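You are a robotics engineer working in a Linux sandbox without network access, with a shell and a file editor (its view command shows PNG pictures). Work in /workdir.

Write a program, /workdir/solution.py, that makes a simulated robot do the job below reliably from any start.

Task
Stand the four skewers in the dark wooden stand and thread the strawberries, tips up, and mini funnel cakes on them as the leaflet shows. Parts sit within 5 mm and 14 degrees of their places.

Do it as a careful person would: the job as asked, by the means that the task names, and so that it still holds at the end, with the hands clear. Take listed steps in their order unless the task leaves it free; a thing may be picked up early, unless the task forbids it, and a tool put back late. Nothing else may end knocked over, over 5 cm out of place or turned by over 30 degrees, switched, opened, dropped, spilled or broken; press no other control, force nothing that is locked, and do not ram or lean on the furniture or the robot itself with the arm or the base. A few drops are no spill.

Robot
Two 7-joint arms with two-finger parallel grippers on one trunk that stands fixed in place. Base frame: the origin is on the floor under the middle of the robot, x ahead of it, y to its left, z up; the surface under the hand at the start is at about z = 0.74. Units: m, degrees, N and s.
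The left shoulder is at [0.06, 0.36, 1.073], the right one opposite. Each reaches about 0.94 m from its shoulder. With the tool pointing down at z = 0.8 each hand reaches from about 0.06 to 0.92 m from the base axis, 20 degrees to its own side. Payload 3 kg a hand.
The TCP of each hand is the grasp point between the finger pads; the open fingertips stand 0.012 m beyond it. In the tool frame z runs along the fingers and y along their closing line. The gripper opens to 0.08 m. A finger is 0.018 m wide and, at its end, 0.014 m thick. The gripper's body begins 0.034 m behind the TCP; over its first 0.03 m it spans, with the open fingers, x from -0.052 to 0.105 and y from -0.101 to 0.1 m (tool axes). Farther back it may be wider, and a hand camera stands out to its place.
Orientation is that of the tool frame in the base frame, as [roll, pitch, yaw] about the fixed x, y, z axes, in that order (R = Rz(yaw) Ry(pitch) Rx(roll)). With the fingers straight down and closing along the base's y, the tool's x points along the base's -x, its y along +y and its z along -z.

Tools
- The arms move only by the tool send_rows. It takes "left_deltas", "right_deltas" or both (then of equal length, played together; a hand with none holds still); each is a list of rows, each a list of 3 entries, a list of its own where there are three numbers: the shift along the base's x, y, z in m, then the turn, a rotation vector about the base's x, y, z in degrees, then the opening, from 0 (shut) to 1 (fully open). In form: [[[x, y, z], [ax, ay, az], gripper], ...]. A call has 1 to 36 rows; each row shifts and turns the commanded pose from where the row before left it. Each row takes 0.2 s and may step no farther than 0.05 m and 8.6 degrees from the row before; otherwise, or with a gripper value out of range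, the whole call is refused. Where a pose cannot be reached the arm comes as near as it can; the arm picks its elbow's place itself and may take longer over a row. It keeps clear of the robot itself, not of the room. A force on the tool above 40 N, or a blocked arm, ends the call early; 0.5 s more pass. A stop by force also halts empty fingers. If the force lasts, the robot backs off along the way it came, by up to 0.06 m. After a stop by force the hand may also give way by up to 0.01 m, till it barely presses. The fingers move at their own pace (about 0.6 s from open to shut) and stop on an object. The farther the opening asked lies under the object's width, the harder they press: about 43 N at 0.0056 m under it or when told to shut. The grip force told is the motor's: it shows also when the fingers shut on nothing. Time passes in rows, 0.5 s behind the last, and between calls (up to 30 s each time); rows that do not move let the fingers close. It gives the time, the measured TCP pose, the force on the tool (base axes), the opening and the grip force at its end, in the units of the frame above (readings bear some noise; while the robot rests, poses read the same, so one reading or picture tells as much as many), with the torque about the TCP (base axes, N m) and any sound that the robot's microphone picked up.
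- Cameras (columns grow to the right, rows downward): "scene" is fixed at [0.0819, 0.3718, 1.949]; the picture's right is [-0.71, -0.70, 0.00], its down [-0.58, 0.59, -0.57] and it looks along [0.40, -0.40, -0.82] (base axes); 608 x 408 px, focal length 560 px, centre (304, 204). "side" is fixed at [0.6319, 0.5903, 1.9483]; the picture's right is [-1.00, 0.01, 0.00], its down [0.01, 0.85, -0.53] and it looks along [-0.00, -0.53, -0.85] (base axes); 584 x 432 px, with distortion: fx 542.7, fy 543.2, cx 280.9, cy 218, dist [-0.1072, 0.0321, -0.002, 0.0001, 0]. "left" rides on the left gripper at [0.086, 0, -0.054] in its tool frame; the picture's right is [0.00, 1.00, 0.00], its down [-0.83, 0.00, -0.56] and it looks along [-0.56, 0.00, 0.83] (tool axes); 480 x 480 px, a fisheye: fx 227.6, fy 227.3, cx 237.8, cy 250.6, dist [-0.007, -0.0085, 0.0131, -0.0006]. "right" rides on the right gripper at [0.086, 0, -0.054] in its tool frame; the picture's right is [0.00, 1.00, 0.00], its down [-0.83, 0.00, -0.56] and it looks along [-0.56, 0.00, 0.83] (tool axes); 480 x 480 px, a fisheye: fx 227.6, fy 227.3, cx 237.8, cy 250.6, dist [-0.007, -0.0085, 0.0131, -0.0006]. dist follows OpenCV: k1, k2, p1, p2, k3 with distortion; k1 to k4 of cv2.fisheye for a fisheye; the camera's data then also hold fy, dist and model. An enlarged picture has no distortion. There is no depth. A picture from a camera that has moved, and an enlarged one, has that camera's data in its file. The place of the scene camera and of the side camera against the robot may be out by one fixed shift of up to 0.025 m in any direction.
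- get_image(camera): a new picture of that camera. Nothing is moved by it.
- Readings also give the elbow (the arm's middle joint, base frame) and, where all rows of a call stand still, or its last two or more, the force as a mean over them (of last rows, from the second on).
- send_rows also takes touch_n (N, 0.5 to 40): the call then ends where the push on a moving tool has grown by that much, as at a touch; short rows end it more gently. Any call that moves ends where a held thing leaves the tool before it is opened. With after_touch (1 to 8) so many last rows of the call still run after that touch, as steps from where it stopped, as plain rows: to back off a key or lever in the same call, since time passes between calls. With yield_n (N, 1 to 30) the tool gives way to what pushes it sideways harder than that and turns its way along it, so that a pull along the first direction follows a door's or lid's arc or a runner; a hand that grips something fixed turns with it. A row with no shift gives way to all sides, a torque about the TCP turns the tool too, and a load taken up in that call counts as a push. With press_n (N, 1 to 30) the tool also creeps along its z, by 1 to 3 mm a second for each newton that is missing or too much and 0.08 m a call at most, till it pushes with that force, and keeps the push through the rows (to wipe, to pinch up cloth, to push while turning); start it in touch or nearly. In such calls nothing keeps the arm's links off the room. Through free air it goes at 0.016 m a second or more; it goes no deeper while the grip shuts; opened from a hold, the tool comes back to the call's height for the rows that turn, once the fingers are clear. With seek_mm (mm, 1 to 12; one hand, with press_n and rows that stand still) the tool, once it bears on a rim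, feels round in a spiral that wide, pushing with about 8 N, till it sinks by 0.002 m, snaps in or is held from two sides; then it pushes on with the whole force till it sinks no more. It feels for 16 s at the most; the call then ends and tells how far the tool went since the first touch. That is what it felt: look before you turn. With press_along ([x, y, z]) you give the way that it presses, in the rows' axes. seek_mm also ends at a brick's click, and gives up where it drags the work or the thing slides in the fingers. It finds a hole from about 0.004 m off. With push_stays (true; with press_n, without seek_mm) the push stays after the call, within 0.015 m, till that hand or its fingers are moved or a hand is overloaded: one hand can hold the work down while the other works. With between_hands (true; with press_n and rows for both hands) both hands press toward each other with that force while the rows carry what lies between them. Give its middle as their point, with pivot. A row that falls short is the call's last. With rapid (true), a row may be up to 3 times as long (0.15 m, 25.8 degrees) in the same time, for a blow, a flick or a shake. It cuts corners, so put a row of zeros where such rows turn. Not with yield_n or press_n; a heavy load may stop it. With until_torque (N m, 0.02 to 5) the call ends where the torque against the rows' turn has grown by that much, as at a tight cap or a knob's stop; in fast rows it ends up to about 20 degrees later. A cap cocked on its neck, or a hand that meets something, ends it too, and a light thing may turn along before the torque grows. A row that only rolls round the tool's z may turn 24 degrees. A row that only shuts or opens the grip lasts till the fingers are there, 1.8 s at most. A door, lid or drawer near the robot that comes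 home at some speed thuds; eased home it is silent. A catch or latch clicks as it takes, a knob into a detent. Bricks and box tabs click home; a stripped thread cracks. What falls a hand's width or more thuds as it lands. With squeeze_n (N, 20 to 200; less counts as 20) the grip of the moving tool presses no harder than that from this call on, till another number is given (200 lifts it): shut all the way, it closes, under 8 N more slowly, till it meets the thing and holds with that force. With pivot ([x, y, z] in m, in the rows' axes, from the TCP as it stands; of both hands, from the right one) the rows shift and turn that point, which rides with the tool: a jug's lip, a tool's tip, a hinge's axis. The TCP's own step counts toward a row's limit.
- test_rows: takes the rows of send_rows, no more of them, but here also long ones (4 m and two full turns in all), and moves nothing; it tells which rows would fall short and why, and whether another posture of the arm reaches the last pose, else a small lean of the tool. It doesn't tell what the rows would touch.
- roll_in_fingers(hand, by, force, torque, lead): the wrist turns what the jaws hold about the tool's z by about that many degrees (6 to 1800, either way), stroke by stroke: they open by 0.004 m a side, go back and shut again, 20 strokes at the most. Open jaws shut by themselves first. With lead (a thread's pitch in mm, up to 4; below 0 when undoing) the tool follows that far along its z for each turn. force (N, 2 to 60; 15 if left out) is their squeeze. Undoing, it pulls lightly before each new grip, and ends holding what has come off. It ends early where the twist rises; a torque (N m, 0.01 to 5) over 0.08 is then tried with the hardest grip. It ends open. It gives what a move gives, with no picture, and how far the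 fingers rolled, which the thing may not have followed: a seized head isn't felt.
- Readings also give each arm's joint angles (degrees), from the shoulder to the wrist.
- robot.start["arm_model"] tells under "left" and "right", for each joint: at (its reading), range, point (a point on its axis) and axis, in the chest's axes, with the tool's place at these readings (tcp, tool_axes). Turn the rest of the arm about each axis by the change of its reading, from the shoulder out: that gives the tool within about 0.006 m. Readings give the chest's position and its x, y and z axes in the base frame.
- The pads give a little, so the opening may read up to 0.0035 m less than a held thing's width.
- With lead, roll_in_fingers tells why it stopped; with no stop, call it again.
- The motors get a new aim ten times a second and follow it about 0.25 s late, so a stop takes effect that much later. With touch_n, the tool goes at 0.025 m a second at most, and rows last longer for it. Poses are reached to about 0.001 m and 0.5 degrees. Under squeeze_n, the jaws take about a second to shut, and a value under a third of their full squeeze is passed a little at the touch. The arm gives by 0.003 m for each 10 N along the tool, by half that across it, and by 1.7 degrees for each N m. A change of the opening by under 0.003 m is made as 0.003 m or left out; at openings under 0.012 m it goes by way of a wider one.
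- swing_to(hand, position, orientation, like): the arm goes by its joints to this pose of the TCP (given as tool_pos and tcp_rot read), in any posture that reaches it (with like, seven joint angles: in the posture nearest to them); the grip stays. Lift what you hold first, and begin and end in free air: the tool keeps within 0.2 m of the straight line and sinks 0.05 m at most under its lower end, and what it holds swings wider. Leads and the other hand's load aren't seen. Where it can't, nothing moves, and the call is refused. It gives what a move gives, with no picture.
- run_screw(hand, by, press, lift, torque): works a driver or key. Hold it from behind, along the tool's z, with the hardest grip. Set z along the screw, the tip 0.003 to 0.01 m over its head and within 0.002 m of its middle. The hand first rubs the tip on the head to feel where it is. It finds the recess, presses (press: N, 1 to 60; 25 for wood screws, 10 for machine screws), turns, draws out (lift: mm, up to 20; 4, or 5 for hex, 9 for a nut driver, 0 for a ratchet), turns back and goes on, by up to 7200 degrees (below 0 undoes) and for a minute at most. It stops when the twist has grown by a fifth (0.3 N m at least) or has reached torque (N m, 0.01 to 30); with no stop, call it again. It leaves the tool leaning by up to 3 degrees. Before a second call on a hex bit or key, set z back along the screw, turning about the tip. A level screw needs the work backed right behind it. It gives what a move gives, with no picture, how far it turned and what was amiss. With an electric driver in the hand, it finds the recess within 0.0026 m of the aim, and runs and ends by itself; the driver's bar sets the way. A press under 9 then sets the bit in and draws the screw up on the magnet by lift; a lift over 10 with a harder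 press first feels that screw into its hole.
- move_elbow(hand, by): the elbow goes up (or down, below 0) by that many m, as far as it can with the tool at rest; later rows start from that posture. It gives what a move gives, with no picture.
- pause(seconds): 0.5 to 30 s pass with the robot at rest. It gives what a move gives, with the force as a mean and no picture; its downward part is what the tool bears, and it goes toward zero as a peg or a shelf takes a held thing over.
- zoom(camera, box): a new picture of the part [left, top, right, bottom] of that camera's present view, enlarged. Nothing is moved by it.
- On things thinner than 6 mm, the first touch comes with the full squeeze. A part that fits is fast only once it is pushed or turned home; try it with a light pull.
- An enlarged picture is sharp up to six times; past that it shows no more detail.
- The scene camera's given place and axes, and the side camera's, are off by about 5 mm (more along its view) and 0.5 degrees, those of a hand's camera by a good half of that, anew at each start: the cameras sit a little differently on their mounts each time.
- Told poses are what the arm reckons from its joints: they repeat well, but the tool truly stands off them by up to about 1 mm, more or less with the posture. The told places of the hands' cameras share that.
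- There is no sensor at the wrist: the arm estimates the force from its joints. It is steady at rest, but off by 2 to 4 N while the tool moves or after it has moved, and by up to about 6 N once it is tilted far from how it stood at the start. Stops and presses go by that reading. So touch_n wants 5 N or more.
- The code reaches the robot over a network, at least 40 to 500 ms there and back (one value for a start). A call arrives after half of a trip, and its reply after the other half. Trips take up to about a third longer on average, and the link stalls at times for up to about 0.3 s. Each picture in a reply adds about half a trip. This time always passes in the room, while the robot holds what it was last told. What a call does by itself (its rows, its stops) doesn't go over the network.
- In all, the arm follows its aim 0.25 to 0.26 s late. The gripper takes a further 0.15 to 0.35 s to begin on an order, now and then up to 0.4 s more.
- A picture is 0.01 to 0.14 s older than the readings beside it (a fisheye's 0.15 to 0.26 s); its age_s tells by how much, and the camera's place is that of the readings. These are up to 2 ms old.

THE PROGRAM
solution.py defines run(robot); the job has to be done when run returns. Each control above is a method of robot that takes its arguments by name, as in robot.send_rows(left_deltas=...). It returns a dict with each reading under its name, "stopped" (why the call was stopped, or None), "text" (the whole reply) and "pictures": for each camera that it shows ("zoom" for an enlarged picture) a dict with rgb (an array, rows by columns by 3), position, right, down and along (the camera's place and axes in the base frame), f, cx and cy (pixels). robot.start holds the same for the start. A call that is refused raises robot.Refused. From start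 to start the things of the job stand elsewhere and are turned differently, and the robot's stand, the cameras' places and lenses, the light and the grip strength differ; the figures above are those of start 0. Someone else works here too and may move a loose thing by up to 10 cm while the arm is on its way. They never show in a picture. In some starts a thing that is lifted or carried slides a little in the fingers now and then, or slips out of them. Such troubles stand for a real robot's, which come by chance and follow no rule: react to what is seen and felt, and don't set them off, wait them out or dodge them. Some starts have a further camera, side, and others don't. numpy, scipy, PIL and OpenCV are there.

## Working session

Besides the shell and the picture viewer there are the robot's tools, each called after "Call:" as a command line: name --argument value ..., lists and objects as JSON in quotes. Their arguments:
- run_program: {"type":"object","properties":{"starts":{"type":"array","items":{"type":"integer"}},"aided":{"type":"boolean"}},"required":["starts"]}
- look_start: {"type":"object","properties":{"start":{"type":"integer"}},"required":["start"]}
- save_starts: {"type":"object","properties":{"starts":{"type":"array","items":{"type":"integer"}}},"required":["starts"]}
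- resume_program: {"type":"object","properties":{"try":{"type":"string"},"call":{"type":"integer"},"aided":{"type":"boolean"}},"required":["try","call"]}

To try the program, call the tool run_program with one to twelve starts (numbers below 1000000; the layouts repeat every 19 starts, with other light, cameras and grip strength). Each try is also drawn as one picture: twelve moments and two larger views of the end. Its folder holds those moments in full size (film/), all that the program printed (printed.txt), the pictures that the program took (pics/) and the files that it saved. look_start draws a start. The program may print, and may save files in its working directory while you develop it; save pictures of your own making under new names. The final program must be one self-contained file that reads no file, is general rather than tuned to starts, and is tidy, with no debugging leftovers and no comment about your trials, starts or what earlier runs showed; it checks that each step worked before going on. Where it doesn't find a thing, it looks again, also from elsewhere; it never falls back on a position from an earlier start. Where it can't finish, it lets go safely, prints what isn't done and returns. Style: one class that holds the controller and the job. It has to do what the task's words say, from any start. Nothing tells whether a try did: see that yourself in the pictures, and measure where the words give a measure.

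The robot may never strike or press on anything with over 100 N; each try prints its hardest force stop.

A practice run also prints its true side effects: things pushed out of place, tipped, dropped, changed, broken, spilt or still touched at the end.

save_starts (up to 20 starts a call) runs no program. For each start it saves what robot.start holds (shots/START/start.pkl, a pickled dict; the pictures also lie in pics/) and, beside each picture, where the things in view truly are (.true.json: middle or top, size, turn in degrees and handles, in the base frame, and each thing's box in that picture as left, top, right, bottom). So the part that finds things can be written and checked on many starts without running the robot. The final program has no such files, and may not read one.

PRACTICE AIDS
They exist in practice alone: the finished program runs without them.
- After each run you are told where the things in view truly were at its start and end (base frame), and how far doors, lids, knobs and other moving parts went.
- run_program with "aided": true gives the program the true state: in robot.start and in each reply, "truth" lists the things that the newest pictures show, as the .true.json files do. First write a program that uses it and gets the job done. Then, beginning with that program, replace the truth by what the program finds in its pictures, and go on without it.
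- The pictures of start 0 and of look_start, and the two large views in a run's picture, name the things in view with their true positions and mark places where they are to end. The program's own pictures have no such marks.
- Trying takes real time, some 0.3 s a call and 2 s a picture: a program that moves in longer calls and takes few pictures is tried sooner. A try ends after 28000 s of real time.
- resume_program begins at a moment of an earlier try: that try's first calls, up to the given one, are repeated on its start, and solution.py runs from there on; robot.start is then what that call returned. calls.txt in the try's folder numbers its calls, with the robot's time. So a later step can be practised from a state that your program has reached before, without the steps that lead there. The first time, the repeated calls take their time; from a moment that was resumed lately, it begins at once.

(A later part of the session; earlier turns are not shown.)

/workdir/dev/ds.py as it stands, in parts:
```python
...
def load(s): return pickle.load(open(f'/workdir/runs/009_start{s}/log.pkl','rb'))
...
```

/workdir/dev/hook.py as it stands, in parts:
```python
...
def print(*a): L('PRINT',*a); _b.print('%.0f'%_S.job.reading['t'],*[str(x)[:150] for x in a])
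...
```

```bash
cd /workdir && sed -n 1,420p src/c_job.py
```

```text
class Trouble(Exception):
    """A step did not work."""


class SkewerJob:
    """Drives both arms and does the job."""

    def __init__(self, robot):
        self.robot, self.reading = robot, robot.start
        self.hands = []
        for name, (shoulder, easy_roll, rest, survey) in ARMS.items():
            hand = Record(name=name, shoulder=np.array(shoulder), easy_roll=easy_roll, rest=np.array(rest),
                          survey=survey, width=FULL_WIDTH, held=None, offset=np.zeros(3), white=np.zeros(2),
                          calibrated=False)
            hand.aim = self.pose(hand)
            hand.lens = robot.start["pictures"].get(name) or robot.get_image(camera=name)["pictures"][name]
            hand.shift = hand.lens["position"] - hand.aim[0] - hand.aim[1] @ MOUNT_AT
            self.hands.append(hand)
        self.board = self.stand = self.holes = self.ground = self.fence = None
        self.loose, self.holders, self.setbacks = [], [], []
        self.stacks = [[] for _ in range(4)]

    # ----- Moving -----

    def pose(self, hand):
        axes = Rotation.from_euler("xyz", self.reading[hand.name + "_tcp_rot"], degrees=True).as_matrix()
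        return np.array(self.reading[hand.name + "_tool_pos"]), axes

    def opening(self, hand):
        return self.reading[hand.name + "_grip_width"]

    def rows(self, hand, poses):
        return [[(b[0] - a[0]).tolist(), Rotation.from_matrix(b[1] @ a[1].T).as_rotvec(degrees=True).tolist(),
                 hand.width / FULL_WIDTH] for a, b in zip([hand.aim] + poses, poses)]

    def move(self, hand, waypoints, step=0.04, **options):
        """Go through the waypoints. Returns whether a touch that was asked for ended the move."""
        poses = [hand.aim]
        for waypoint in waypoints:
            poses += between(hand, poses[-1], waypoint, step)
        poses = poses[1:] + poses[-1:]
        for first in range(0, len(poses), 36):
            some = poses[first:first + 36]
            self.reading = self.robot.send_rows(**{hand.name + "_deltas": self.rows(hand, some)}, **options)
            place, axes = self.pose(hand)
            stopped = self.reading["stopped"]
            if stopped or np.linalg.norm(place - some[-1][0]) > 0.005 or angle(axes[:, 0], some[-1][1][:, 0]) > 3:
                hand.aim = place, axes
                if stopped and "touch_n" in options and "as much as was asked" in stopped:
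                    return True
                raise Trouble(f"the {hand.name} arm stopped: {stopped or 'it fell short'}")
            hand.aim = some[-1]
        return False

    def shift(self, hand, by, step=0.02, **options):
        return self.move(hand, [(hand.aim[0] + by, hand.aim[1])], step, **options)

    def set_width(self, hand, width, **options):
        """Give the fingers an opening; returns the grip force."""
        rows = [[[0, 0, 0], [0, 0, 0], width / FULL_WIDTH]] * 2
        self.reading = self.robot.send_rows(**{hand.name + "_deltas": rows}, **options)
        hand.width = width
        if self.reading["stopped"]:
            hand.aim = self.pose(hand)
        return self.reading[hand.name + "_grip_force"]

    def grip_force(self, hand):
        return np.mean([self.set_width(hand, hand.width) for _ in range(3)])

    def route(self, hand, goal):
        """Waypoints to a pose: up, across above everything on the way, and down."""
        points = shell(max(hand.width, self.opening(hand)))[0]
        if hand.held:
            points = np.vstack([points] + bodies(hand.held))
        level = max(hand.aim[0][2], goal[0][2])
        if self.ground is not None:
            heights = cv2.dilate(self.heights(fenced=False), disc(0.016 / CELL))
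            for place, axes in between(hand, hand.aim, goal, 0.02):
                world = points @ axes.T + [place[0], place[1], 0]
                level = max(level, (heights[cells(world)] - world[:, 2]).max() + (0.03 if hand.held else 0.018))
        ends = [(np.r_[place[:2], level], axes) for place, axes in (hand.aim, goal)]
        return [end for end, pose in zip(ends, (hand.aim, goal)) if level - pose[0][2] > 0.001] + [goal]

    def travel(self, hand, place, axes=DOWN):
        """Take a hand to a pose, the other hand going to its rest first."""
        for other in self.hands:
            if other is not hand and np.linalg.norm(other.aim[0] - other.rest) > 0.01:
                self.move(other, self.route(other, (other.rest, DOWN)))
        self.move(hand, self.route(hand, (place, axes)), 0.03 if hand.held else 0.045)

    # ----- Looking -----

    def picture(self, hand, points):
        """An enlarged picture of the hand's camera that takes in these points."""
        place, axes = self.pose(hand)
        d = ((np.asarray(points) - place) @ axes - MOUNT_AT - hand.offset) @ MOUNT_AXES
        pixels = unit(d[:, :2]) * np.arctan2(np.hypot(d[:, 0], d[:, 1]), d[:, 2])[:, None] * hand.lens["f"]
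        pixels += [hand.lens["cx"], hand.lens["cy"]]
        size = int(np.clip(np.ptp(pixels, axis=0).max(), 80, 340))
        left, top = np.clip((pixels.min(0) + pixels.max(0) - size) / 2, 0, 480 - size).astype(int).tolist()
        return self.robot.zoom(camera=hand.name, box=[left, top, left + size, top + size])["pictures"]["zoom"]

    def view(self, hand, picture):
        return make_view(picture, hand.shift, hand.offset, hand.white, self.opening(hand))

    def look(self, hand, spots, radius):
        """A view of all that lies within the radius of the spots."""
        ball = np.vstack([np.eye(3), -np.eye(3)]) * radius
        return self.view(hand, self.picture(hand, np.vstack([spot + ball for spot in spots])))

    def survey(self, ahead=0.54):
        """Look over the whole work place with both hands; on the way each finds out how its camera sits."""
        views = []
        for hand in self.hands:
            pictures, pads = [], []
            self.set_width(hand, FULL_WIDTH)
            for y in hand.survey:
                self.travel(hand, np.array([ahead, y, 1.04]))
                pictures.append(self.picture(hand, [[ahead - 0.18, y, BOARD], [ahead + 0.45, y, BOARD]]))
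                if not hand.calibrated:
                    place, axes = self.pose(hand)
                    pads.append(self.picture(hand, place + np.array([[0, -0.066, 0], [0, 0.066, 0]]) @ axes.T))
            if not hand.calibrated:
                offset = camera_offset([self.view(hand, p) for p in pads])
                if offset is None:
                    raise Trouble(f"the {hand.name} camera doesn't see the finger pads clearly")
                tints = np.vstack([self.view(hand, p).image[::4, ::4, 1:].reshape(-1, 2) for p in pictures])
                hand.white = np.median(tints[tints[:, 1] < np.median(tints[:, 1])], axis=0)
                hand.offset, hand.calibrated = offset, True
            views += [self.view(hand, p) for p in pictures]
        if self.holes is None:
            self.board = find_board(views)
            self.holes = self.board and find_holes(views, self.board)
            if self.holes is None:
                raise Trouble("the board with the stand was not found")
            row = unit(self.holes[0] - self.holes[3])[:2]
            self.stand = Record(middle=self.holes.mean(0)[:2], half=[0.042, 0.152],
                                axes=np.array([[row[1], -row[0]], row]).T)
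        self.take_stock(self.without_stacks(views))

    def level(self, places):
        """The height of what a loose part at these places rests on."""
        return np.select([outside(self.stand, places) < 0, outside(self.board, places) < 0.002], [STAND, BOARD], TABLE)

    def without_stacks(self, views):
        for view in views:
            for thing in sum(self.stacks, []):
                for solid in bodies(thing):
                    hide(view.free, view, solid, 2 + int(view.f / 80))
        return views

    def spot(self, kind, views):
        """Rough places of the loose parts of a kind, each with its likeness as its match."""
        depth = (GRID - self.board.middle) @ self.board.axes[:, 0]
        score = likeness(kind, views, np.maximum(self.level(GRID), BOARD)) * (depth < self.board.half[0] + 0.02)
        found = []
        for place, value in peaks(score, 0.35 if kind == "skewer" else 0.27, 0.032):
            thing = part(kind, np.r_[place, self.level(place)])
            if kind == "skewer":
                value *= 2 * self.best_fit(thing, sorted(views, key=lambda v: abs(v.at[1] - place[1]))[:2]).match
            thing.match = value
            found.append(thing)
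        return found

    def doubt(self, thing):
        """How often a step has failed with a part at this place."""
        return sum(np.linalg.norm(place - middle(thing)[:2]) < 0.02 for place in self.setbacks)

    def take_stock(self, views):
        """Enter the loose parts and the fixed obstacles that the views show."""
        self.loose = []
        for kind, total in (("berry", 6), ("cake", 6), ("skewer", 4)):
            wanted = total - sum(thing.kind == kind for stack in self.stacks for thing in stack)
            found = [f for f in self.spot(kind, views)
                     if all(np.linalg.norm(f.at[:2] - t.at[:2]) > 0.03 for t in self.loose)]
            spare = int(kind == "skewer" and wanted > 0)
            self.loose += sorted(found, key=lambda f: -f.match * 0.7 ** self.doubt(f))[:wanted + spare]
        ground = self.level(GRID)
        top = overhead(views, BOARD)
        cloth = (top[..., 1] > 0.25) & (top[..., 2] < 0.3) & (outside(self.board, GRID) > 0.02)
        depth, aside = np.moveaxis((GRID - self.board.middle) @ self.board.axes, 2, 0)
        behind = depth - self.board.half[0]
        for thing in self.loose:
            cloth &= np.linalg.norm(GRID - thing.at[:2], axis=2) > 0.027
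        cloth = cv2.morphologyEx(np.uint8(cloth & (behind < 0)), cv2.MORPH_OPEN, disc(1))
        inside = cv2.distanceTransform(cv2.morphologyEx(cloth, cv2.MORPH_CLOSE, disc(8)), cv2.DIST_L2, 3) * CELL
        ground = np.where(inside > 0, TABLE + np.minimum(0.015 + 1.2 * inside, 0.06), ground)
        leaflet = (behind > 0.005) & (np.abs((GRID - self.stand.middle) @ self.stand.axes[:, 1]) < 0.21)
        self.fence = np.where(leaflet, TABLE + 0.02 + 4 * behind, 0) + 2.0 * (
            (behind > 0.1) | (np.abs(aside) > self.board.half[1] + 0.22))
        self.ground = ground.astype(np.float32)

    def heights(self, without=(), fenced=True):
        """The height of everything on the work place, seen from above."""
        heights = np.maximum(self.ground, self.fence, dtype=np.float32) if fenced else self.ground.copy()
        for thing in self.loose + self.holders + sum(self.stacks, []):
            if not any(thing is other for other in without):
                raise_to(heights, thing)
        return heights

    def widened(self, without=()):
        heights = self.heights(without)
        return [cv2.dilate(heights, disc(margin / CELL)) for margin in MARGINS]

    def viewpoints(self, hand, spot):
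        """Three free places from which a hand sees a spot from well apart."""
        level = 0.97 if spot[2] > 0.8 else 0.93
        places = spot * [1, 1, 0] + np.array([[x, y, level] for x in np.arange(-0.12, 0.05, 0.02)
                                              for y in np.arange(-0.14, 0.15, 0.02)])
        costs = room_costs(self.widened(), places, np.array([DOWN] * len(places)), FULL_WIDTH)
        costs[spare_reach(hand, places) < 0.015] = np.inf
        sight = (spot - places) @ DOWN
        costs += 1.0 * (np.abs(sight[:, 0]) > 0.6 * sight[:, 2])
        if not np.isfinite(costs).any():
            return []
        chosen = [places[np.argmin(costs + 30 * np.linalg.norm(places[:, :2] - spot[:2] - wanted, axis=1))]
                  for wanted in ([-0.03, 0.11], [0.03, 0], [-0.03, -0.11])]
        return chosen if abs(hand.aim[0][1] - chosen[0][1]) < abs(hand.aim[0][1] - chosen[2][1]) else chosen[::-1]

    def inspect(self, thing, wide=False):
        """Three close views of a part, and if asked for a wider one with each."""
        centre = middle(thing)
        hand = max(self.hands, key=lambda h: min(spare_reach(h, np.r_[centre[:2], 0.93]), 0.04)
                   + 0.001 * (h.name == "right") + 0.002 * (np.linalg.norm(h.aim[0] - h.rest) > 0.01))
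        views, wider = [], []
        hand.width = FULL_WIDTH
        for place in self.viewpoints(hand, centre):
            self.travel(hand, place)
            views.append(self.look(hand, [thing.at, along(thing, LENGTH[thing.kind])], 0.04))
            if wide:
                wider.append(self.look(hand, [centre], 0.13))
        return views, wider

    def measure(self, thing):
        """Find a loose part's pose, and enter any food that has come to lie near it."""
        views, wider = map(self.without_stacks, self.inspect(thing, wide=True))
        centre = middle(thing)[:2]
        near = [f for f in self.spot(thing.kind, views) if np.linalg.norm(f.at[:2] - centre) < 0.025]
        if not near:
            raise Trouble(f"the {thing.kind} is not where it was seen")
        found = self.best_fit(near[0], views)
        if found.match < 0.4:
            raise Trouble(f"the {thing.kind}'s outline is not clear")
        vars(thing).update(vars(found))
        for other in self.spot("berry", wider) + self.spot("cake", wider):
            if other.match > 0.5 and np.linalg.norm(other.at[:2] - centre) < 0.1 and all(
                    np.linalg.norm(other.at[:2] - middle(t)[:2]) > 0.03 for t in self.loose):
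                self.loose.append(other)

    def best_fit(self, rough, views):
        """Fit a part to the views whichever way it leans; one that sits flat is set exactly upright."""
        kind, half = rough.kind, LENGTH[rough.kind] / 2
        if kind == "skewer":
            return fit(rough, views, (3, 2, 1.5, 1), shift=[3, 3, 1], lean=0.5, girth=0.001, pivot=FOOT)
        axes = [UP, -UP] + [turn([0, 0, heading]) @ turn([0, tilt, 0]) @ UP for heading in range(0, 360, 45)
                            for tilt in ((30, 105) if kind == "berry" else (20, 55))]
        centre = np.r_[rough.at[:2], (max(BOARD, rough.at[2]) + rough.at[2]) / 2 + half]
        found = max((fit(part(kind, centre - half * a, a), views, (7, 5, 3, 2)) for a in axes
                     if kind == "berry" or a[2] > 0), key=lambda f: f.match)
        found = fit(found, views, (2, 1.5, 1.5))
        centre = middle(found)
        level = self.level(centre)
        if angle(found.axis, UP) < 11 and abs(centre[2] - half - level) < 0.0025:
            flat = part(kind, np.r_[centre[:2], level], UP, found.girth)
            return fit(flat, views, (2, 1.5), shift=[5, 5, 0.02], lean=0.02)
        return found

    def see_held(self, hand, also=(), resting=False):
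        """Find the held part between the fingers. Returns the view, and how far the part has moved and turned."""
        held, kind = hand.held, hand.held.kind
        thing = out_of_tool(held, *self.pose(hand))
        low, high = along(thing, FOOT * (kind == "skewer")), along(thing, LENGTH[kind])
        view = self.look(hand, [low, low - 0.02 * UP, high, *also], 0.018 if kind == "skewer" else 0.032)
        close = Record(**{**vars(view), "at": MOUNT_AT + hand.offset, "axes": MOUNT_AXES, "close": True})
        pivot = -held.at @ held.axis

        def attempt(slide, tilt):
            axis = turn([0, tilt, 0]) @ held.axis
            guess = part(kind, along(held, pivot) - axis * pivot - slide * UP @ view.tool, axis, held.girth)
            found = fit(guess, [close], (4, 3, 2, 1.5, 1), shift=[2, 0.4, 0.3 if resting else 1.5], lean=[1, 2.5],
                        girth=0.01 if resting else 0.001, pivot=pivot)
            return found.match - 0.06 * bool(slide or tilt), found

        tries = [attempt(0, 0)]
        if not resting:
            slides, tilts = (range(0, 25, 4), (-5, 0, 5)) if kind == "skewer" else (range(-4, 13, 4), (-20, 0, 20))
            tries += [attempt(slide * MM, tilt) for slide in slides for tilt in tilts]
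        found = max(tries, key=lambda t: t[0])[1]
        if found.match < HELD_MATCH[kind]:
            raise Trouble(f"the {kind} is not seen between the fingers")
        hand.held = found
        return view, view.tool @ (middle(found) - middle(held)), angle(found.axis, held.axis)

    def next_on(self, kind, index):
        """The next part at a hole of the stand, as it sits when it is home."""
        if kind == "skewer":
            return part(kind, self.holes[index] - FOOT * UP)
        below = self.stacks[index][-1]
        return part(kind, along(below, COLLAR_TOP if below.kind == "skewer" else LENGTH[below.kind]))

    def confirm(self, kind, index):
        """Look whether the next part at a hole of the stand is home, and enter it if it is."""
        home = self.next_on(kind, index)
        self.stacks[index].append(home)
        views, _ = self.inspect(home)
        found = fit(home, views, (4, 3, 2, 1.5), shift=2, lean=3, girth=0.001 if kind == "skewer" else 0.02)
        if found.match < 0.35 or np.linalg.norm(middle(found) - middle(home)) > 0.005:
            self.stacks[index].pop()
            return False
        return True

    # ----- Planning -----

    def grasps(self, hand, thing, widened):
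        """The free ways for a hand to take a part, cheapest first."""
        heading = np.degrees(np.arctan2(thing.axis[1], thing.axis[0]))
        upright, lying, options = turn(lean_to(UP, thing.axis)), angle(thing.axis, UP) > 50, []
        for pitch in range(-120, 121, 5) if lying else range(-30, 31, 10):
            for spin in range(0, 360, 180 if lying else 10):
                axes = upright @ tool_axes(heading + spin, pitch)
                for k, height in enumerate(GRASP_HEIGHTS[thing.kind]):
                    if thing.kind == "skewer" and k and abs(pitch) < 45 or thing.kind != "skewer" and k and lying:
                        continue
                    place = along(thing, height)
                    cost = arm_cost(hand, place, axes) + 0.03 * abs(pitch) + 0.7 * k + 2 * abs(axes[2, 1])
                    options.append(Record(hand=hand, place=place, axes=axes, cost=cost, slanted=True,
                                          key=(pitch, height), held=into_tool(thing, place, axes)))
        return ranked(options, widened, OPEN_WIDTH[thing.kind])

    def seat(self, held, index):
        """Where a held part's lower end is when it is let go at a hole of the stand."""
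        if held.kind == "skewer":
            return self.holes[index] - FOOT * UP
        tip = along(self.stacks[index][0], LENGTH["skewer"])
        return tip - UP * (0.028 - held.at @ held.axis)

    def seatings(self, hand, held, index, widened):
        """The free ways to bring a held part to its place in the stand, cheapest first."""
        options = []
        for yaw in range(0, 360, 10):
            axes = tool_axes(yaw, pitch_of(held))
            place = self.seat(held, index) - axes @ held.at
            cost = arm_cost(hand, place, axes, 70 if held.kind == "skewer" else 33)
            options.append(Record(place=place, axes=axes, cost=cost, slanted=False))
        return ranked(options, widened, OPEN_WIDTH[held.kind])

    def free_spots(self, hand, index, without=()):
        """Roomy level spots that this hand reaches, and also a hand that reaches the given hole."""
        heights = self.heights(without)
        places = np.dstack([GRID, heights])

        def distance(free):
            return cv2.distanceTransform(np.uint8(free), cv2.DIST_L2, 3) * CELL

        level = distance(np.abs(heights - BOARD) < MM) + distance(np.abs(heights - TABLE) < MM)
        room = np.minimum(distance(heights < BOARD + MM), distance(heights < STAND + 0.005) - 0.05)
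        second = max(self.hands, key=lambda h: spare_reach(h, self.holes[index] + 0.2 * UP))
        spare = np.minimum(*(spare_reach(h, places) for h in (hand, second)))
        score = np.minimum(room, 0.07) + np.minimum(spare, 0.05) - 0.03 * (heights < BOARD - MM)
        score *= (level > 0.028) & (room > 0.025) & (spare > 0.025) & (outside(self.board, GRID) < 0.06)
        return [(places[cells(place)], 30 * (0.12 - value)) for place, value in peaks(score, 0.005, 0.04)[:8]]

    def settings(self, hand, held, spots, widened, attitude=None):
        """The free ways to set a held part down, upright or else in the given pitch of the tool, cheapest first."""
        upright = pitch_of(held)
        pitches = [p for p in (upright, *range(-50, 51, 5)) if p * upright >= 0 and 0 <= abs(upright) - abs(p) <= 31]
        options = []
        for pitch in pitches if attitude is None else [attitude]:
            for yaw in range(0, 360, 15):
                axes = tool_axes(yaw, pitch)
                thing = out_of_tool(held, np.zeros(3), axes)
                lowest = min(solid[:, 2].min() for solid in bodies(thing))
                for spot, cost in spots:
                    place = spot - np.r_[middle(thing)[:2], lowest - 0.0015]
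                    if attitude is None:
                        cost += 0.15 * abs(upright - pitch)
                    else:
                        cost += 0.03 * angle(thing.axis * [1, 1, 0], (hand.shoulder - spot) * [1, 1, 0])
                    options.append(Record(place=place, axes=axes, cost=cost + arm_cost(hand, place, axes),
                                          slanted=True))
        return ranked(options, widened, OPEN_WIDTH[held.kind])

    def plan(self, thing, index):
        """The best grasp of a part and where it goes: into the stand, upright to a free spot, or lying to one."""
        widened = self.widened([thing])
        at_hole = self.widened([thing, *self.stacks[index]])
        best = {}
        for hand in self.hands:
            for grasp in self.grasps(hand, thing, widened):
                best.setdefault((hand.name, grasp.key), grasp)
        grasps = sorted(best.values(), key=lambda g: g.cost)
        for goal in ("stand", "upright", "lying")[:1 if thing.kind == "skewer" else 3]:
            plans = []
            spots = {h.name: self.free_spots(h, index, [thing]) for h in self.hands if goal != "stand"}
            for grasp in grasps:
                if plans and grasp.cost > plans[0].grasp.cost + 2:
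                    break
                hand = grasp.hand
                if goal == "stand":
                    ends = self.seatings(hand, grasp.held, index, at_hole)
                else:
                    attitude = np.degrees(np.arctan2(grasp.axes[2, 0], -grasp.axes[2, 2]))
                    ends = self.settings(hand, grasp.held, spots[hand.name], widened,
                                         attitude if goal == "lying" else None)
                plans += [Record(grasp=grasp, goal=goal, end=end) for end in ends[:1]]
            if plans:
                return min(plans, key=lambda p: p.grasp.cost + p.end.cost)
        raise Trouble(f"there is no free way to take the {thing.kind}")

    # ----- Handling -----

    def grip(self, hand, kind):
        """Shut the fingers on a skewer, or close in on soft food a millimetre at a time until they just bear on it."""
        if kind == "skewer":
            self.set_width(hand, 0.0, squeeze_n=200)
            if not 0.003 < self.opening(hand) < 0.008:
                raise Trouble("the fingers did not get the skewer")
            return
```

```bash
cd /workdir && sed -n 421,900p src/c_job.py; cat dev/hook.py
```

```text
        widest, narrowest, enough = FEEL[kind]
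        self.set_width(hand, widest + 0.004, squeeze_n=20)
        touched = False
        while self.opening(hand) > narrowest + 0.004:
            self.set_width(hand, self.opening(hand) - 0.004)
            force = self.grip_force(hand)
            if force > enough or touched and force > FIRST_TOUCH:
                return
            touched = force > FIRST_TOUCH
            self.set_width(hand, self.opening(hand) + 0.003)
        raise Trouble(f"the fingers did not find the {kind}")

    def pick(self, thing, grasp):
        """Take a part, with a last look just above it."""
        hand, kind = grasp.hand, thing.kind
        back = -grasp.axes[:, 2] * 0.04
        hand.width = OPEN_WIDTH[kind] if kind != "skewer" else 0.05
        self.travel(hand, grasp.place + back, grasp.axes)
        view = self.look(hand, [thing.at, along(thing, LENGTH[kind])], 0.035)
        seen = fit(thing, [view], (4, 3, 2, 1.5, 1), shift=[3, 3, 0.1], lean=0.3, girth=0.01)
        if seen.match < 0.35 or np.linalg.norm(seen.at - thing.at) > 0.004:
            raise Trouble(f"the {kind} has moved")
        place = along(seen, grasp.key[1])
        lag = hand.aim[0] - view.tcp
        hand.width = OPEN_WIDTH[kind]
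        self.move(hand, [(place + lag + back, grasp.axes)])
        if self.move(hand, [(place + lag, grasp.axes)], 0.004, touch_n=6):
            raise Trouble(f"the hand touched something on its way to the {kind}")
        self.grip(hand, kind)
        self.loose = [other for other in self.loose if other is not thing]
        if kind == "skewer" and seen.axis[2] > 0.9:
            self.holders.append(part("holder", seen.at))
        hand.held = into_tool(seen, *self.pose(hand))
        hand.held.at[1] = hand.held.axis[1] = 0
        self.see_held(hand, resting=True)
        self.shift(hand, UP * (0.05 if kind == "skewer" else 0.03), 0.01)
        self.check_hold(hand)

    def check_hold(self, hand, also=()):
        """A view of the held part, and whether it sits as before. Food that has slid far has to be taken anew."""
        view, moved, turned = self.see_held(hand, also)
        if hand.held.kind != "skewer" and (np.linalg.norm(moved) > 0.004 or turned > 7):
            raise Trouble(f"the {hand.held.kind} has slid in the fingers")
        return view, np.linalg.norm(moved) < 0.004 and turned < 2

    def let_go(self, hand, slanted=False):
        """Open the fingers and draw the hand away."""
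        width = OPEN_WIDTH[hand.held.kind] if hand.held else min(self.opening(hand) + 0.01, FULL_WIDTH)
        for _ in range(2):
            self.set_width(hand, width)
        hand.held = None
        self.shift(hand, -0.03 * hand.aim[1][:, 2] * slanted + UP * (0.02 if slanted else 0.05))

    def set_down(self, hand, end):
        """Put the held part on a free spot; returns it as it should lie there."""
        self.travel(hand, end.place + 0.03 * UP, end.axes)
        self.shift(hand, hand.aim[0] - self.pose(hand)[0] - 0.03 * UP, 0.004, touch_n=6)
        thing = out_of_tool(hand.held, *self.pose(hand))
        self.loose.append(thing)
        self.let_go(hand, slanted=True)
        return thing

    def hover(self, hand, index, target, gap):
        """Hold the part upright, a gap above a target at the stand. Returns a view of both, and the pose to end in."""
        widened = self.widened(self.stacks[index])
        for _ in range(3):
            ends = self.seatings(hand, hand.held, index, widened)
            if not ends:
                raise Trouble(f"there is no free way to bring the {hand.held.kind} to the stand")
            end = ends[0]
            self.travel(hand, end.place + UP * (target[2] + gap - self.seat(hand.held, index)[2]), end.axes)
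            view, steady = self.check_hold(hand, [target])
            if steady:
                return view, end
        raise Trouble(f"the {hand.held.kind} doesn't keep still in the fingers")

    def stand_skewer(self, hand, index):
        """Put the held skewer's foot into a hole of the stand."""
        view, _ = self.hover(hand, index, self.holes[index], 0.03)
        hole = fit(part("hole", self.holes[index]), [view], (5, 3, 2, 1, 1), shift=[5, 5, 0.02], lean=0.02, girth=0.1)
        if hole.match < 0.3:
            raise Trouble("the hole is not seen clearly")
        above = hand.aim[0] + hole.at + 0.004 * UP - out_of_tool(hand.held, view.tcp, view.tool).at
        for miss in np.array([(0, 0), (1, 0), (-1, 0), (0, 1), (0, -1), (1, 1), (-1, -1), (1, -1), (-1, 1)]) * 0.0017:
            self.move(hand, [(above + np.r_[miss, 0], hand.aim[1])], 0.004, touch_n=8)
            start = self.pose(hand)[0][2]
            self.shift(hand, -UP * (FOOT + 0.007), 0.003, touch_n=6)
            if start - self.pose(hand)[0][2] > FOOT - 0.002:
                break
            self.shift(hand, UP * (above[2] - hand.aim[0][2]), 0.01)
        else:
            raise Trouble("the skewer did not go into its hole")
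        self.holes[index] = hole.at + np.r_[miss, 0]
        self.let_go(hand)

    def thread(self, hand, index):
        """Lower the held food over a skewer's tip and let it slide home."""
        skewer, kind = self.stacks[index][0], hand.held.kind
        tip = along(skewer, LENGTH["skewer"])
        view, end = self.hover(hand, index, tip, 0.042)
        piece = out_of_tool(hand.held, view.tcp, view.tool)
        hide(view.free, view, bodies(piece)[0], 6)
        seen = fit(skewer, [view], (4, 3, 2, 1, 1), shift=[2, 2, 0.1], lean=0.05, girth=0.001,
                   shape=[[(100, 3)] + SHAPE["skewer"][0][1:]])
        if seen.match > 0.3:
            tip = along(seen, LENGTH["skewer"])
        self.shift(hand, tip + 0.008 * UP - along(piece, 0.004), 0.01)
        touched = self.shift(hand, -0.013 * UP, 0.003, touch_n=6)
        _, moved, turned = self.see_held(hand)
        if touched or moved[2] > 0.004 or turned > 8:
            raise Trouble(f"the {kind} did not go over the tip")
        self.shift(hand, UP * (end.place[2] - self.pose(hand)[0][2]), 0.003, touch_n=6)
        self.let_go(hand)

    def choose(self, kind, index):
        """The loose part of a kind that suits this hole best."""
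        things = [thing for thing in self.loose if thing.kind == kind]
        if not things:
            raise Trouble(f"no loose {kind} was found")
        over = self.holes[index] + 0.2 * UP

        def cost(thing):
            able = [spare_reach(hand, middle(thing)) > 0.015 for hand in self.hands]
            direct = any(can and spare_reach(hand, over) > 0.015 for hand, can in zip(self.hands, able))
            return np.linalg.norm(thing.at - over) - direct + 0.5 * able[0] * direct + 2 * self.doubt(thing) + 3 * (thing.match < 0.25)
        return min(things, key=cost)

    def bring(self, kind, index):
        """Get a part of this kind to a hole of the stand, by way of free spots where one grasp won't do."""
        thing = self.choose(kind, index)
        for _ in range(5):
            self.setbacks.append(middle(thing)[:2])
            self.measure(thing)
            plan = self.plan(thing, index)
            hand = plan.grasp.hand
            self.pick(thing, plan.grasp)
            self.setbacks.pop()
            if plan.goal == "stand":
                return (self.stand_skewer if kind == "skewer" else self.thread)(hand, index)
            thing = self.set_down(hand, plan.end)
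        raise Trouble(f"the {kind} could not be made ready")

    def empty(self, hand, index):
        """Put down what a hand still holds, and bring the hand up clear."""
        held = hand.held
        if held and (self.opening(hand) > 0.0015 if held.kind == "skewer" else self.still_holds(hand)):
            spots, widened = self.free_spots(hand, index), self.widened()
            if held.kind == "skewer":
                ends = self.settings(hand, held, spots, widened, 45)
            else:
                ends = self.settings(hand, held, spots, widened) or self.settings(hand, held, spots, widened, 0)
            if ends:
                self.set_down(hand, ends[0])
                return
            self.shift(hand, UP * (TABLE - hand.aim[0][2]), 0.004, touch_n=6)
        if held or hand.aim[0][2] < 0.92:
            self.let_go(hand, slanted=hand.aim[0][2] < 0.83)

    def still_holds(self, hand):
        try:
            self.see_held(hand)
            return True
        except Trouble:
            return self.grip_force(hand) > FIRST_TOUCH

    def place(self, kind, index):
        """Do one step of the leaflet, again and again with a new look round, until it is seen to be done."""
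        for _ in range(6):
            try:
                self.bring(kind, index)
            except Trouble as trouble:
                print(f"{kind} for place {index + 1}: {trouble}")
                for hand in self.hands:
                    self.empty(hand, index)
            if self.confirm(kind, index):
                return
            self.survey()
        raise Trouble(f"the {kind} did not get to place {index + 1}")

    def run(self):
        for kinds in (("skewer",) * 4,) + LAYERS:
            self.survey()
            for index, kind in enumerate(kinds):
                self.place(kind, index)
        for hand in self.hands:
            self.travel(hand, hand.rest)


def run(robot):
    SkewerJob(robot).run()


# ===== development logging =====
import time as _time, pickle as _pickle, traceback as _tb, builtins as _b
np.set_printoptions(precision=1,suppress=True,linewidth=200)
_LOG=open('log.txt','w'); _S=Record(job=None,n=0,keep=[],tag='',truth=None,t0=_time.time())
def L(*a): _b.print('%6.1f'%(_S.job.reading['t'] if _S.job else 0),*a,file=_LOG,flush=True)
def print(*a): L('PRINT',*a); _b.print('%.0f'%_S.job.reading['t'],*[str(x)[:150] for x in a])
def _d(t):
    if t is None: return 'None'
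    return f"{t.kind}{t.at*1000} ax{np.degrees(t.axis)} g{t.girth:.3f} m{t.match:.2f}"
def _true(t):
    T=[x for x in _S.truth or [] if t.kind in x['name']]
    if not T: return ''
    x=min(T,key=lambda x:np.linalg.norm(x['centre']-middle(t))); return f" err{(middle(t)-x['centre'])*1000} tilt {x['tilt']}"
class _Robot:
    def __init__(s,r): s.r=r; s.start=r.start; s.Refused=r.Refused
    def __getattr__(s,n):
        f=getattr(s.r,n)
        def g(**k):
            o=f(**k)
            if o.get('truth'): _S.truth=o['truth']
            x=[l for l in o['text'].split('\n') if l and not l.startswith(('t:','left_','right_','chest','right joints','left joints','stopped'))] if n!='zoom' else []
            if o.get('stopped') or x: L('   !',n,o.get('stopped'),x)
            return o
        return g
_mv=make_view
def make_view(picture,*a):
    v=_mv(picture,*a); _S.n+=1; v.id=_S.n
    _S.keep.append(dict(id=v.id,tag=_S.tag,args=[np.array(x) for x in a],truth=_S.truth,pic={k:(cv2.imencode('.jpg',x,[1,95,cv2.IMWRITE_JPEG_SAMPLING_FACTOR,cv2.IMWRITE_JPEG_SAMPLING_FACTOR_444])[1] if k=='rgb' else x) for k,x in picture.items()},fits=[]))
    v.rec=_S.keep[-1]; return v
_fit=fit; _Q=[0]
def fit(guess,views,*a,**k):
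    r=_fit(guess,views,*a,**k)
    if not views: return r
    if views[0].close: _S.hf.append((r,views[0]))
    elif not (a and a[0][0]==7) and not _Q[0]:
        for v in views: v.rec['fits'].append((dict(vars(guess)),dict(vars(r)),a,k,[w.id for w in views]))
        L('    fit',[v.id for v in views],_d(r),'moved',(middle(r)-middle(guess))*1000,_true(r))
    return r
_sp=SkewerJob.spot
def _spot(s,*a):
    _Q[0]=1; r=_sp(s,*a); _Q[0]=0; return r
SkewerJob.spot=_spot
_sh=SkewerJob.see_held
def _see(s,h,*a,**k):
    old=h.held; _S.hf=[]
    try: return _sh(s,h,*a,**k)
    finally:
        v=_S.hf[0][1]; r=h.held if h.held is not old else max((x[0] for x in _S.hf),key=lambda x:x.match)
        G,W=out_of_tool(old,v.tcp,v.tool),out_of_tool(r,v.tcp,v.tool); W.match=r.match
        v.rec['fits'].append((dict(vars(G)),dict(vars(W)),(),dict(pivot=0),[v.id]))
        L('  held',v.id,_d(r),'first %.2f'%_S.hf[0][0].match,'d',(middle(r)-middle(old))*1000,'gf',s.reading[h.name+'_grip_force'],'w',s.opening(h),_true(W))
SkewerJob.see_held=_see
def _wrap(name,after=None,before=None):
    f=getattr(SkewerJob,name)
    def g(s,*a,**k):
        old=_S.tag
        if before: _S.tag=name; L(name,before(s,*a,**k))
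        r=f(s,*a,**k); _S.tag=old
        if after: L('  '+name,after(s,r,*a,**k))
        return r
    setattr(SkewerJob,name,g)
def _p(h,o): l,y,_=lean_and_yaw(h,o.place,o.axes); return f"{o.place*1000} yaw {y:.0f} lean {l[:2]} c{o.cost:.1f}"
_wrap('survey',lambda s,r,*a:' '.join('%s%.0f,%.0f:%.2f'%(t.kind[0],*t.at[:2]*1000,t.match) for t in s.loose)+f" holes {s.holes.mean(0)*1000} {[h.offset*1000 for h in s.hands]}",lambda s,*a:'')
_wrap('bring',None,lambda s,*a:f"========== {a} real {_time.time()-_S.t0:.0f}")
_wrap('measure',None,lambda s,t:_d(t))
_wrap('plan',lambda s,r,*a:f"{r.grasp.hand.name} {r.grasp.key} {_p(r.grasp.hand,r.grasp)} -> {r.goal} {_p(r.grasp.hand,r.end)}")
_wrap('confirm',lambda s,r,*a:r,lambda s,*a:'')
for _n in ('pick','set_down','stand_skewer','thread','let_go','empty'): _wrap(_n,None,lambda s,*a,**k:'')
_sw=SkewerJob.set_width; _W=[]
def _set_width(s,h,*w,**k):
    old=h.width; r=_sw(s,h,*w,**k); _W.append('%.1f/%.1f:%.1f'%(w[-1]*1000,s.opening(h)*1000,r) if w[-1]!=old else '%.1f'%r); return r
SkewerJob.set_width=_set_width
_wrap('grip',lambda s,r,*a:f"{len(_W)} "+' '.join(_W[-14:]),lambda s,h,k:(_W.clear(),s.pose(h)[0]*1000,s.reading[h.name+'_force'])[1:])
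_mvv=SkewerJob.move
def _move(s,h,wp,*a,**k):
    try: return _mvv(s,h,wp,*a,**k)
    except Trouble as e:
        L('MOVEFAIL',h.name,wp[-1][0]*1000,lean_and_yaw(h,*wp[-1]),'at',h.aim[0]*1000,lean_and_yaw(h,*h.aim),s.reading[h.name+'_joint angles'] if h.name+'_joint angles' in s.reading else '',s.reading[h.name+'_force'],s.reading['text'][-700:].replace('\n',' ; ')); raise
SkewerJob.move=_move
def run(robot):
    try:
        _S.job=SkewerJob(_Robot(robot)); _S.job.run()
    except BaseException: L(_tb.format_exc()); _b.print(_tb.format_exc()[-500:])
    L('end real',_time.time()-_S.t0)
    _pickle.dump(_S.keep,open('views.pkl','wb'))
```

```bash
cd /workdir; ls runs shots | head -100; cat dev/rv.py dev/t8.py dev/t5.py dev/tr.sh dev/gr.py
```

```text
runs:
002_start0
003_start0
004_start0
005_start0
006_start0
007_start0
008_start3
008_start6
009_start19
009_start21
009_start22
009_start26
009_start27
009_start28
009_start30
009_start33
009_start35
010_start0
010_start2
010_start3
010_start8
011_start3
011_start8
012_start3
013_start0
013_start3
013_start8
014_start0
014_start2
014_start3
014_start8
015_start38
015_start40
015_start41
015_start45
015_start46
015_start52
016_start40
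017_start40
018_start40
019_start40
020_start40
021_start40

shots:
0
1
10
11
12
13
14
15
16
17
18
2
3
4
5
6
7
8
9
# load views of a run: from rv import *; R=RV('010_start3'); R.v(id); R.show([ids])
import sys; sys.path.insert(0,'/workdir/dev')
from hx import *
np.set_printoptions(precision=1,suppress=True,linewidth=200)
def P(d): t=part(d['kind'],d['at'],d['axis'],d['girth']); t.match=d['match']; return t
class RV:
    def __init__(s,run): s.run=run; s.K={k['id']:k for k in pickle.load(open(f'/workdir/runs/{run}/views.pkl','rb'))}
    def v(s,i):
        k=s.K[i]; p=dict(k['pic']); p['rgb']=cv2.imdecode(p['rgb'],1); v=make_view(p,*k['args']); v.id=i; v.k=k; return v
    def im(s,i,fits=True):
        v=s.v(i); im=draw(v,[])[::-1,::-1].copy()
        for g,r,a,k,ids in (v.k['fits'] if fits else []):
            for t,c in ((P(g),(255,0,255)),(P(r),(0,255,255))):
                for B in bodies(t,k.get('shape')): cv2.polylines(im,[(cv2.convexHull(project(v,B).astype(np.float32))*16).astype(np.int32)],True,c,1,cv2.LINE_AA,4)
        return im[::-1,::-1]
    def lab(s,i): k=s.K[i]; return f"{s.run[-7:]} {i} {k['tag']} "+' '.join('%.2f'%f[1]['match'] for f in k['fits'][-3:])
if __name__=='__main__':
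    ims=[];lab=[];W=300;N=4;fits=True
    for a in sys.argv[1:]:
        if 'start' in a: R=RV(a)
        elif a[0]=='W': W=int(a[1:])
        elif a[0]=='N': N=int(a[1:])
        elif a=='raw': fits=False
        else:
            r=[int(x) for x in a.split('-')]
            for i in range(r[0],r[-1]+1): ims.append(R.im(i,fits)); lab.append(R.lab(i))
    mont(ims,N,W,labels=lab)
from rv import *
exec(compile(open('/workdir/src/c_job.py').read(),'c_job','exec'))
st=pickle.load(open('/workdir/shots/0/start.pkl','rb'))
def job(V):
    j=SkewerJob(Record(start=st)); j.board=find_board(V); j.holes=find_holes(V,j.board)
    row=unit(j.holes[0]-j.holes[3])[:2]; j.stand=Record(middle=j.holes.mean(0)[:2],half=[0.042,0.152],axes=np.array([[row[1],-row[0]],row]).T)
    return j
if __name__=='__main__':
  for s in STARTS[:5]:
    d=DS(s); V=d.views('sur_'); j=job(V); t0=time.time(); j.take_stock(V)
    print(s,'%.1fs'%(time.time()-t0),' '.join('%s%.2f/%.0f'%(t.kind[0],t.match,1000*min(np.linalg.norm(t.at[:2]-x['centre'][:2]) for x in d.T if t.kind in x['name'])) for t in j.loose))
# offline planner test with true poses
from hx import *
exec(compile(open('/workdir/src/c_job.py').read(),'c_job','exec'))
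for s in map(int,sys.argv[1:]):
    d=DS(s); V=d.views('sur_'); st=pickle.load(open('/workdir/shots/0/start.pkl','rb'))
    j=SkewerJob(Record(start=st)); j.board=find_board(V); j.holes=find_holes(V,j.board); j.take_stock(V)
    for k,t in enumerate(d.T):
        kind=[n for n in LENGTH if n in t['name']][0]
        th=min((x for x in j.loose if x.kind==kind),key=lambda x:np.linalg.norm(x.at[:2]-t['centre'][:2]))
        if kind!='skewer': vars(th).update(vars(j.best_fit(th,d.views(f"{t['name'][-4:]}{k}_"))))
    for kinds in (("skewer",)*4,)+LAYERS:
        for i,kind in enumerate(kinds):
            th=j.choose(kind,i)
            for n in range(4):
                t0=time.time(); p=j.plan(th,i); h=p.grasp.hand
                f=lambda o:'yaw %4.0f tilt %2.0f c%.1f'%(lean_and_yaw(h,o.place,o.axes)[1],angle(o.axes[:,2],-UP),o.cost)
                if p.grasp.cost+p.end.cost>2.5 or p.goal!='stand': print(s,kind,i,th.at,'%3.0f'%angle(th.axis,UP),h.name,p.grasp.key,f(p.grasp),p.goal,p.end.place,f(p.end),'%.1fs'%(time.time()-t0))
                if p.goal=='stand': break
                q=out_of_tool(p.grasp.held,p.end.place,p.end.axes)
                if p.goal=='upright': q=part(kind,np.r_[middle(q)[:2],j.ground[cells(middle(q))]])
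                vars(th).update(vars(q))
            j.loose=[x for x in j.loose if x is not th]; b=j.stacks[i]
            j.stacks[i].append(part(kind,j.holes[i]-FOOT*UP if not b else along(b[-1],COLLAR_TOP if len(b)==1 else LENGTH[b[-1].kind])))
#!/bin/bash
# context of troubles: tr.sh GLOB N
for f in runs/$1/log.txt; do echo "== $f"; grep -v 'MOVEFAIL\|stopped in row' $f | grep -B${2:-4} "PRINT.*\(${3:-.}\)" | sed 's/  */ /g; s/\[ /[/g; s/ \]/]/g; s/ g[01]\.[0-9]*//; s/array//' | cut -c1-175; done
import sys,glob,re
for f in sorted(glob.glob(f'/workdir/runs/{sys.argv[1]}*/log.txt')):
    L=open(f).read().split('\n'); out=[]
    for i,l in enumerate(L):
        if re.search(r'  grip \d+ ',l) and ' 0.0/' not in l:
            seq=re.findall(r'([\d.]+)/([\d.]+):([\d.]+) ([\d.]+) ([\d.]+) ([\d.]+)(?= |$)',l)[-2:]
            s=' '.join('%s>%s:%.1f'%(a,b,(float(d)+float(e)+float(g))/3) for a,b,c,d,e,g in seq)
            nxt=[]
            for m in L[i+1:]:
                if 'held ' in m: nxt.append(re.search(r'gf ([\d.]+)',m).group(1)+('!' if max(abs(float(x)) for x in (re.search(r'err\[(.*?)\]',m) or re.search('(0)','0')).group(1).split())>12 else ''))
                if 'let_go' in m or 'empty' in m: break
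            out.append(f"{l.split()[0][:-2]} {s} [{' '.join(nxt)}]")
    print(f.split('/')[-2],' | '.join(out))
```

View /workdir/start0/pics/000_scene.png

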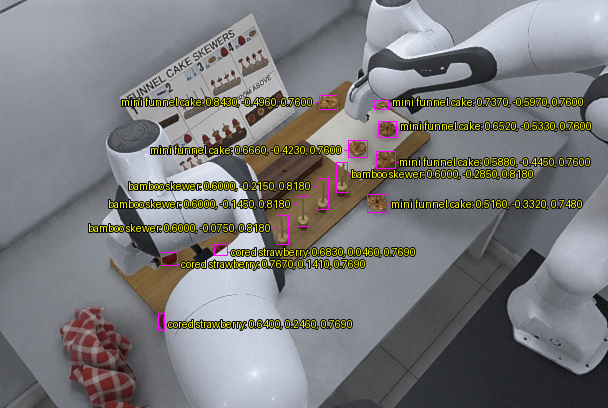

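```bash
cd /workdir && ls shots/3 shots/3/pics; python3 - <<'E'
import json,glob
for s in range(19):
    T={}
    for f in glob.glob(f'shots/{s}/pics/*.true.json')+glob.glob(f'shots/{s}/*.true.json'):
        d=json.load(open(f))
        d=d if isinstance(d,list) else d.get('things',d)
        for t in d: T[(t['name'],tuple(t.get('centre',t.get('middle',[]))))]=t
    print(s,len(T),[ (t['name'][-5:],[round(x,3) for x in t['centre']],t.get('tilt')) for t in T.values() if t.get('tilt',0)>3])
print(list(T.values())[0])
E
cat dev/hx.py dev/ds.py
```

```text
shots/3:
pics
start.pkl

shots/3/pics:
000_left.json
000_left.png
000_left.true.json
000_right.json
000_right.png
000_right.true.json
000_scene.json
000_scene.png
000_scene.true.json
000_side.json
000_side.png
000_side.true.json
0 16 [('berry', [0.533, 0.02, 0.763], 25)]
1 16 [('berry', [0.58, 0.314, 0.763], 30)]
2 16 [('berry', [0.485, 0.178, 0.763], 29), ('berry', [0.603, 0.366, 0.763], 26), (' cake', [0.609, -0.522, 0.756], 21), (' cake', [0.708, -0.52, 0.757], 23)]
3 16 [('berry', [0.592, 0.445, 0.756], 106)]
4 16 []
5 16 []
6 16 []
7 16 [(' cake', [0.624, -0.522, 0.756], 21), ('berry', [0.707, 0.394, 0.756], 106)]
8 16 [('berry', [0.457, -0.011, 0.756], 105), (' cake', [0.582, -0.675, 0.755], 19)]
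9 16 [(' cake', [0.494, -0.364, 0.758], 28), (' cake', [0.496, -0.453, 0.759], 31), (' cake', [0.733, -0.621, 0.756], 22)]
10 16 []
11 16 [(' cake', [0.477, -0.326, 0.754], 15), ('berry', [0.483, -0.004, 0.763], 25), (' cake', [0.732, -0.621, 0.756], 22)]
12 16 [('berry', [0.533, 0.069, 0.763], 26), (' cake', [0.645, -0.57, 0.756], 22)]
13 16 [(' cake', [0.574, -0.62, 0.757], 23)]
14 16 [('berry', [0.594, 0.443, 0.756], 105)]
15 16 [('berry', [0.483, 0.177, 0.763], 26)]
16 16 [('berry', [0.485, 0.115, 0.763], 29), (' cake', [0.494, -0.199, 0.758], 28), (' cake', [0.585, -0.465, 0.758], 28)]
17 16 []
18 16 [('berry', [0.651, 0.315, 0.763], 30)]
{'name': 'bamboo skewer', 'centre': [0.6, -0.025, 0.818], 'size': [0.027, 0.027, 0.132], 'yaw': -90.0, 'tilt': 0, 'foot_top_z': [0.752, 0.884], 'box': [98, 198, 133, 234]}
import sys; sys.path.insert(0,'/workdir/dev')
from ds import *
import time
for _f in sorted(glob.glob('/workdir/src/[ab]_*.py')): exec(compile(open(_f).read(),_f,'exec'))
CAL=pickle.load(open('/workdir/tmp/cal.pkl','rb'))
class DS:
    def __init__(d,s):
        d.L=load(s); d.s=s; d.c={}
        for h in ('right','left'):
            mk=lambda p,w=0:make_view(p,np.zeros(3),np.zeros(3),w,0.08)
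            ps=[p for p in d.L if p['name'].startswith('sur_'+h)]; V=[mk(p) for p in ps]
            c=np.vstack([v.image[::4,::4,1:].reshape(-1,2) for v in V]); w=np.median(c[c[:,1]<np.median(c[:,1])],0)
            sh=np.mean([v.tcp-p['tool'][h][0] for v,p in zip(V,ps)],0)
            off=camera_offset([mk(p) for p in d.L if p['name'].startswith('fin_'+h)])
            d.c[h]=(sh,off,w)
        d.T=d.L[0]['all']
    def view(d,p): v=make_view(p,*d.c[p['hand']],p['width'][p['hand']]); v.hand=p['hand']; return v
    def views(d,pre): return [d.view(p) for p in d.L if p['name'].startswith(pre)]
def draw(v,things,shape=None):
    im=(255*(v.rgb/255.)**0.8).astype(np.uint8); im[v.free==0]//=2
    for t in things:
        for P in bodies(t,shape):
            cv2.polylines(im,[(cv2.convexHull(project(v,P).astype(np.float32))*16).astype(np.int32)],True,(0,255,255),1,cv2.LINE_AA,4)
    return im[::-1,::-1]
import pickle,glob,numpy as np,cv2
np.set_printoptions(precision=2,suppress=True,linewidth=200)
STARTS=[19,21,22,26,27,28,30,33,35]
def load(s): return pickle.load(open(f'/workdir/runs/009_start{s}/log.pkl','rb'))
def mont(ims,N=6,W=300,out='/workdir/tmp/a.png',labels=None,H=None):
    T=[]; H=H or W
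    for i,im in enumerate(ims):
        if im.ndim==2: im=np.dstack([im]*3)
        im=np.clip(im,0,255).astype(np.uint8)
        s=min(W/im.shape[1],H/im.shape[0]); im=cv2.resize(im,None,fx=s,fy=s,interpolation=cv2.INTER_AREA)[:H,:W,::-1]
        t=np.zeros((H,W,3),np.uint8); t[:im.shape[0],:im.shape[1]]=im
        if labels: cv2.putText(t,str(labels[i]),(3,12),0,0.42,(0,255,255),1)
        T.append(t)
    N=min(N,len(T))
    while len(T)%N: T.append(np.zeros_like(T[0]))
    cv2.imwrite(out,np.vstack([np.hstack(T[i:i+N]) for i in range(0,len(T),N)]))
```

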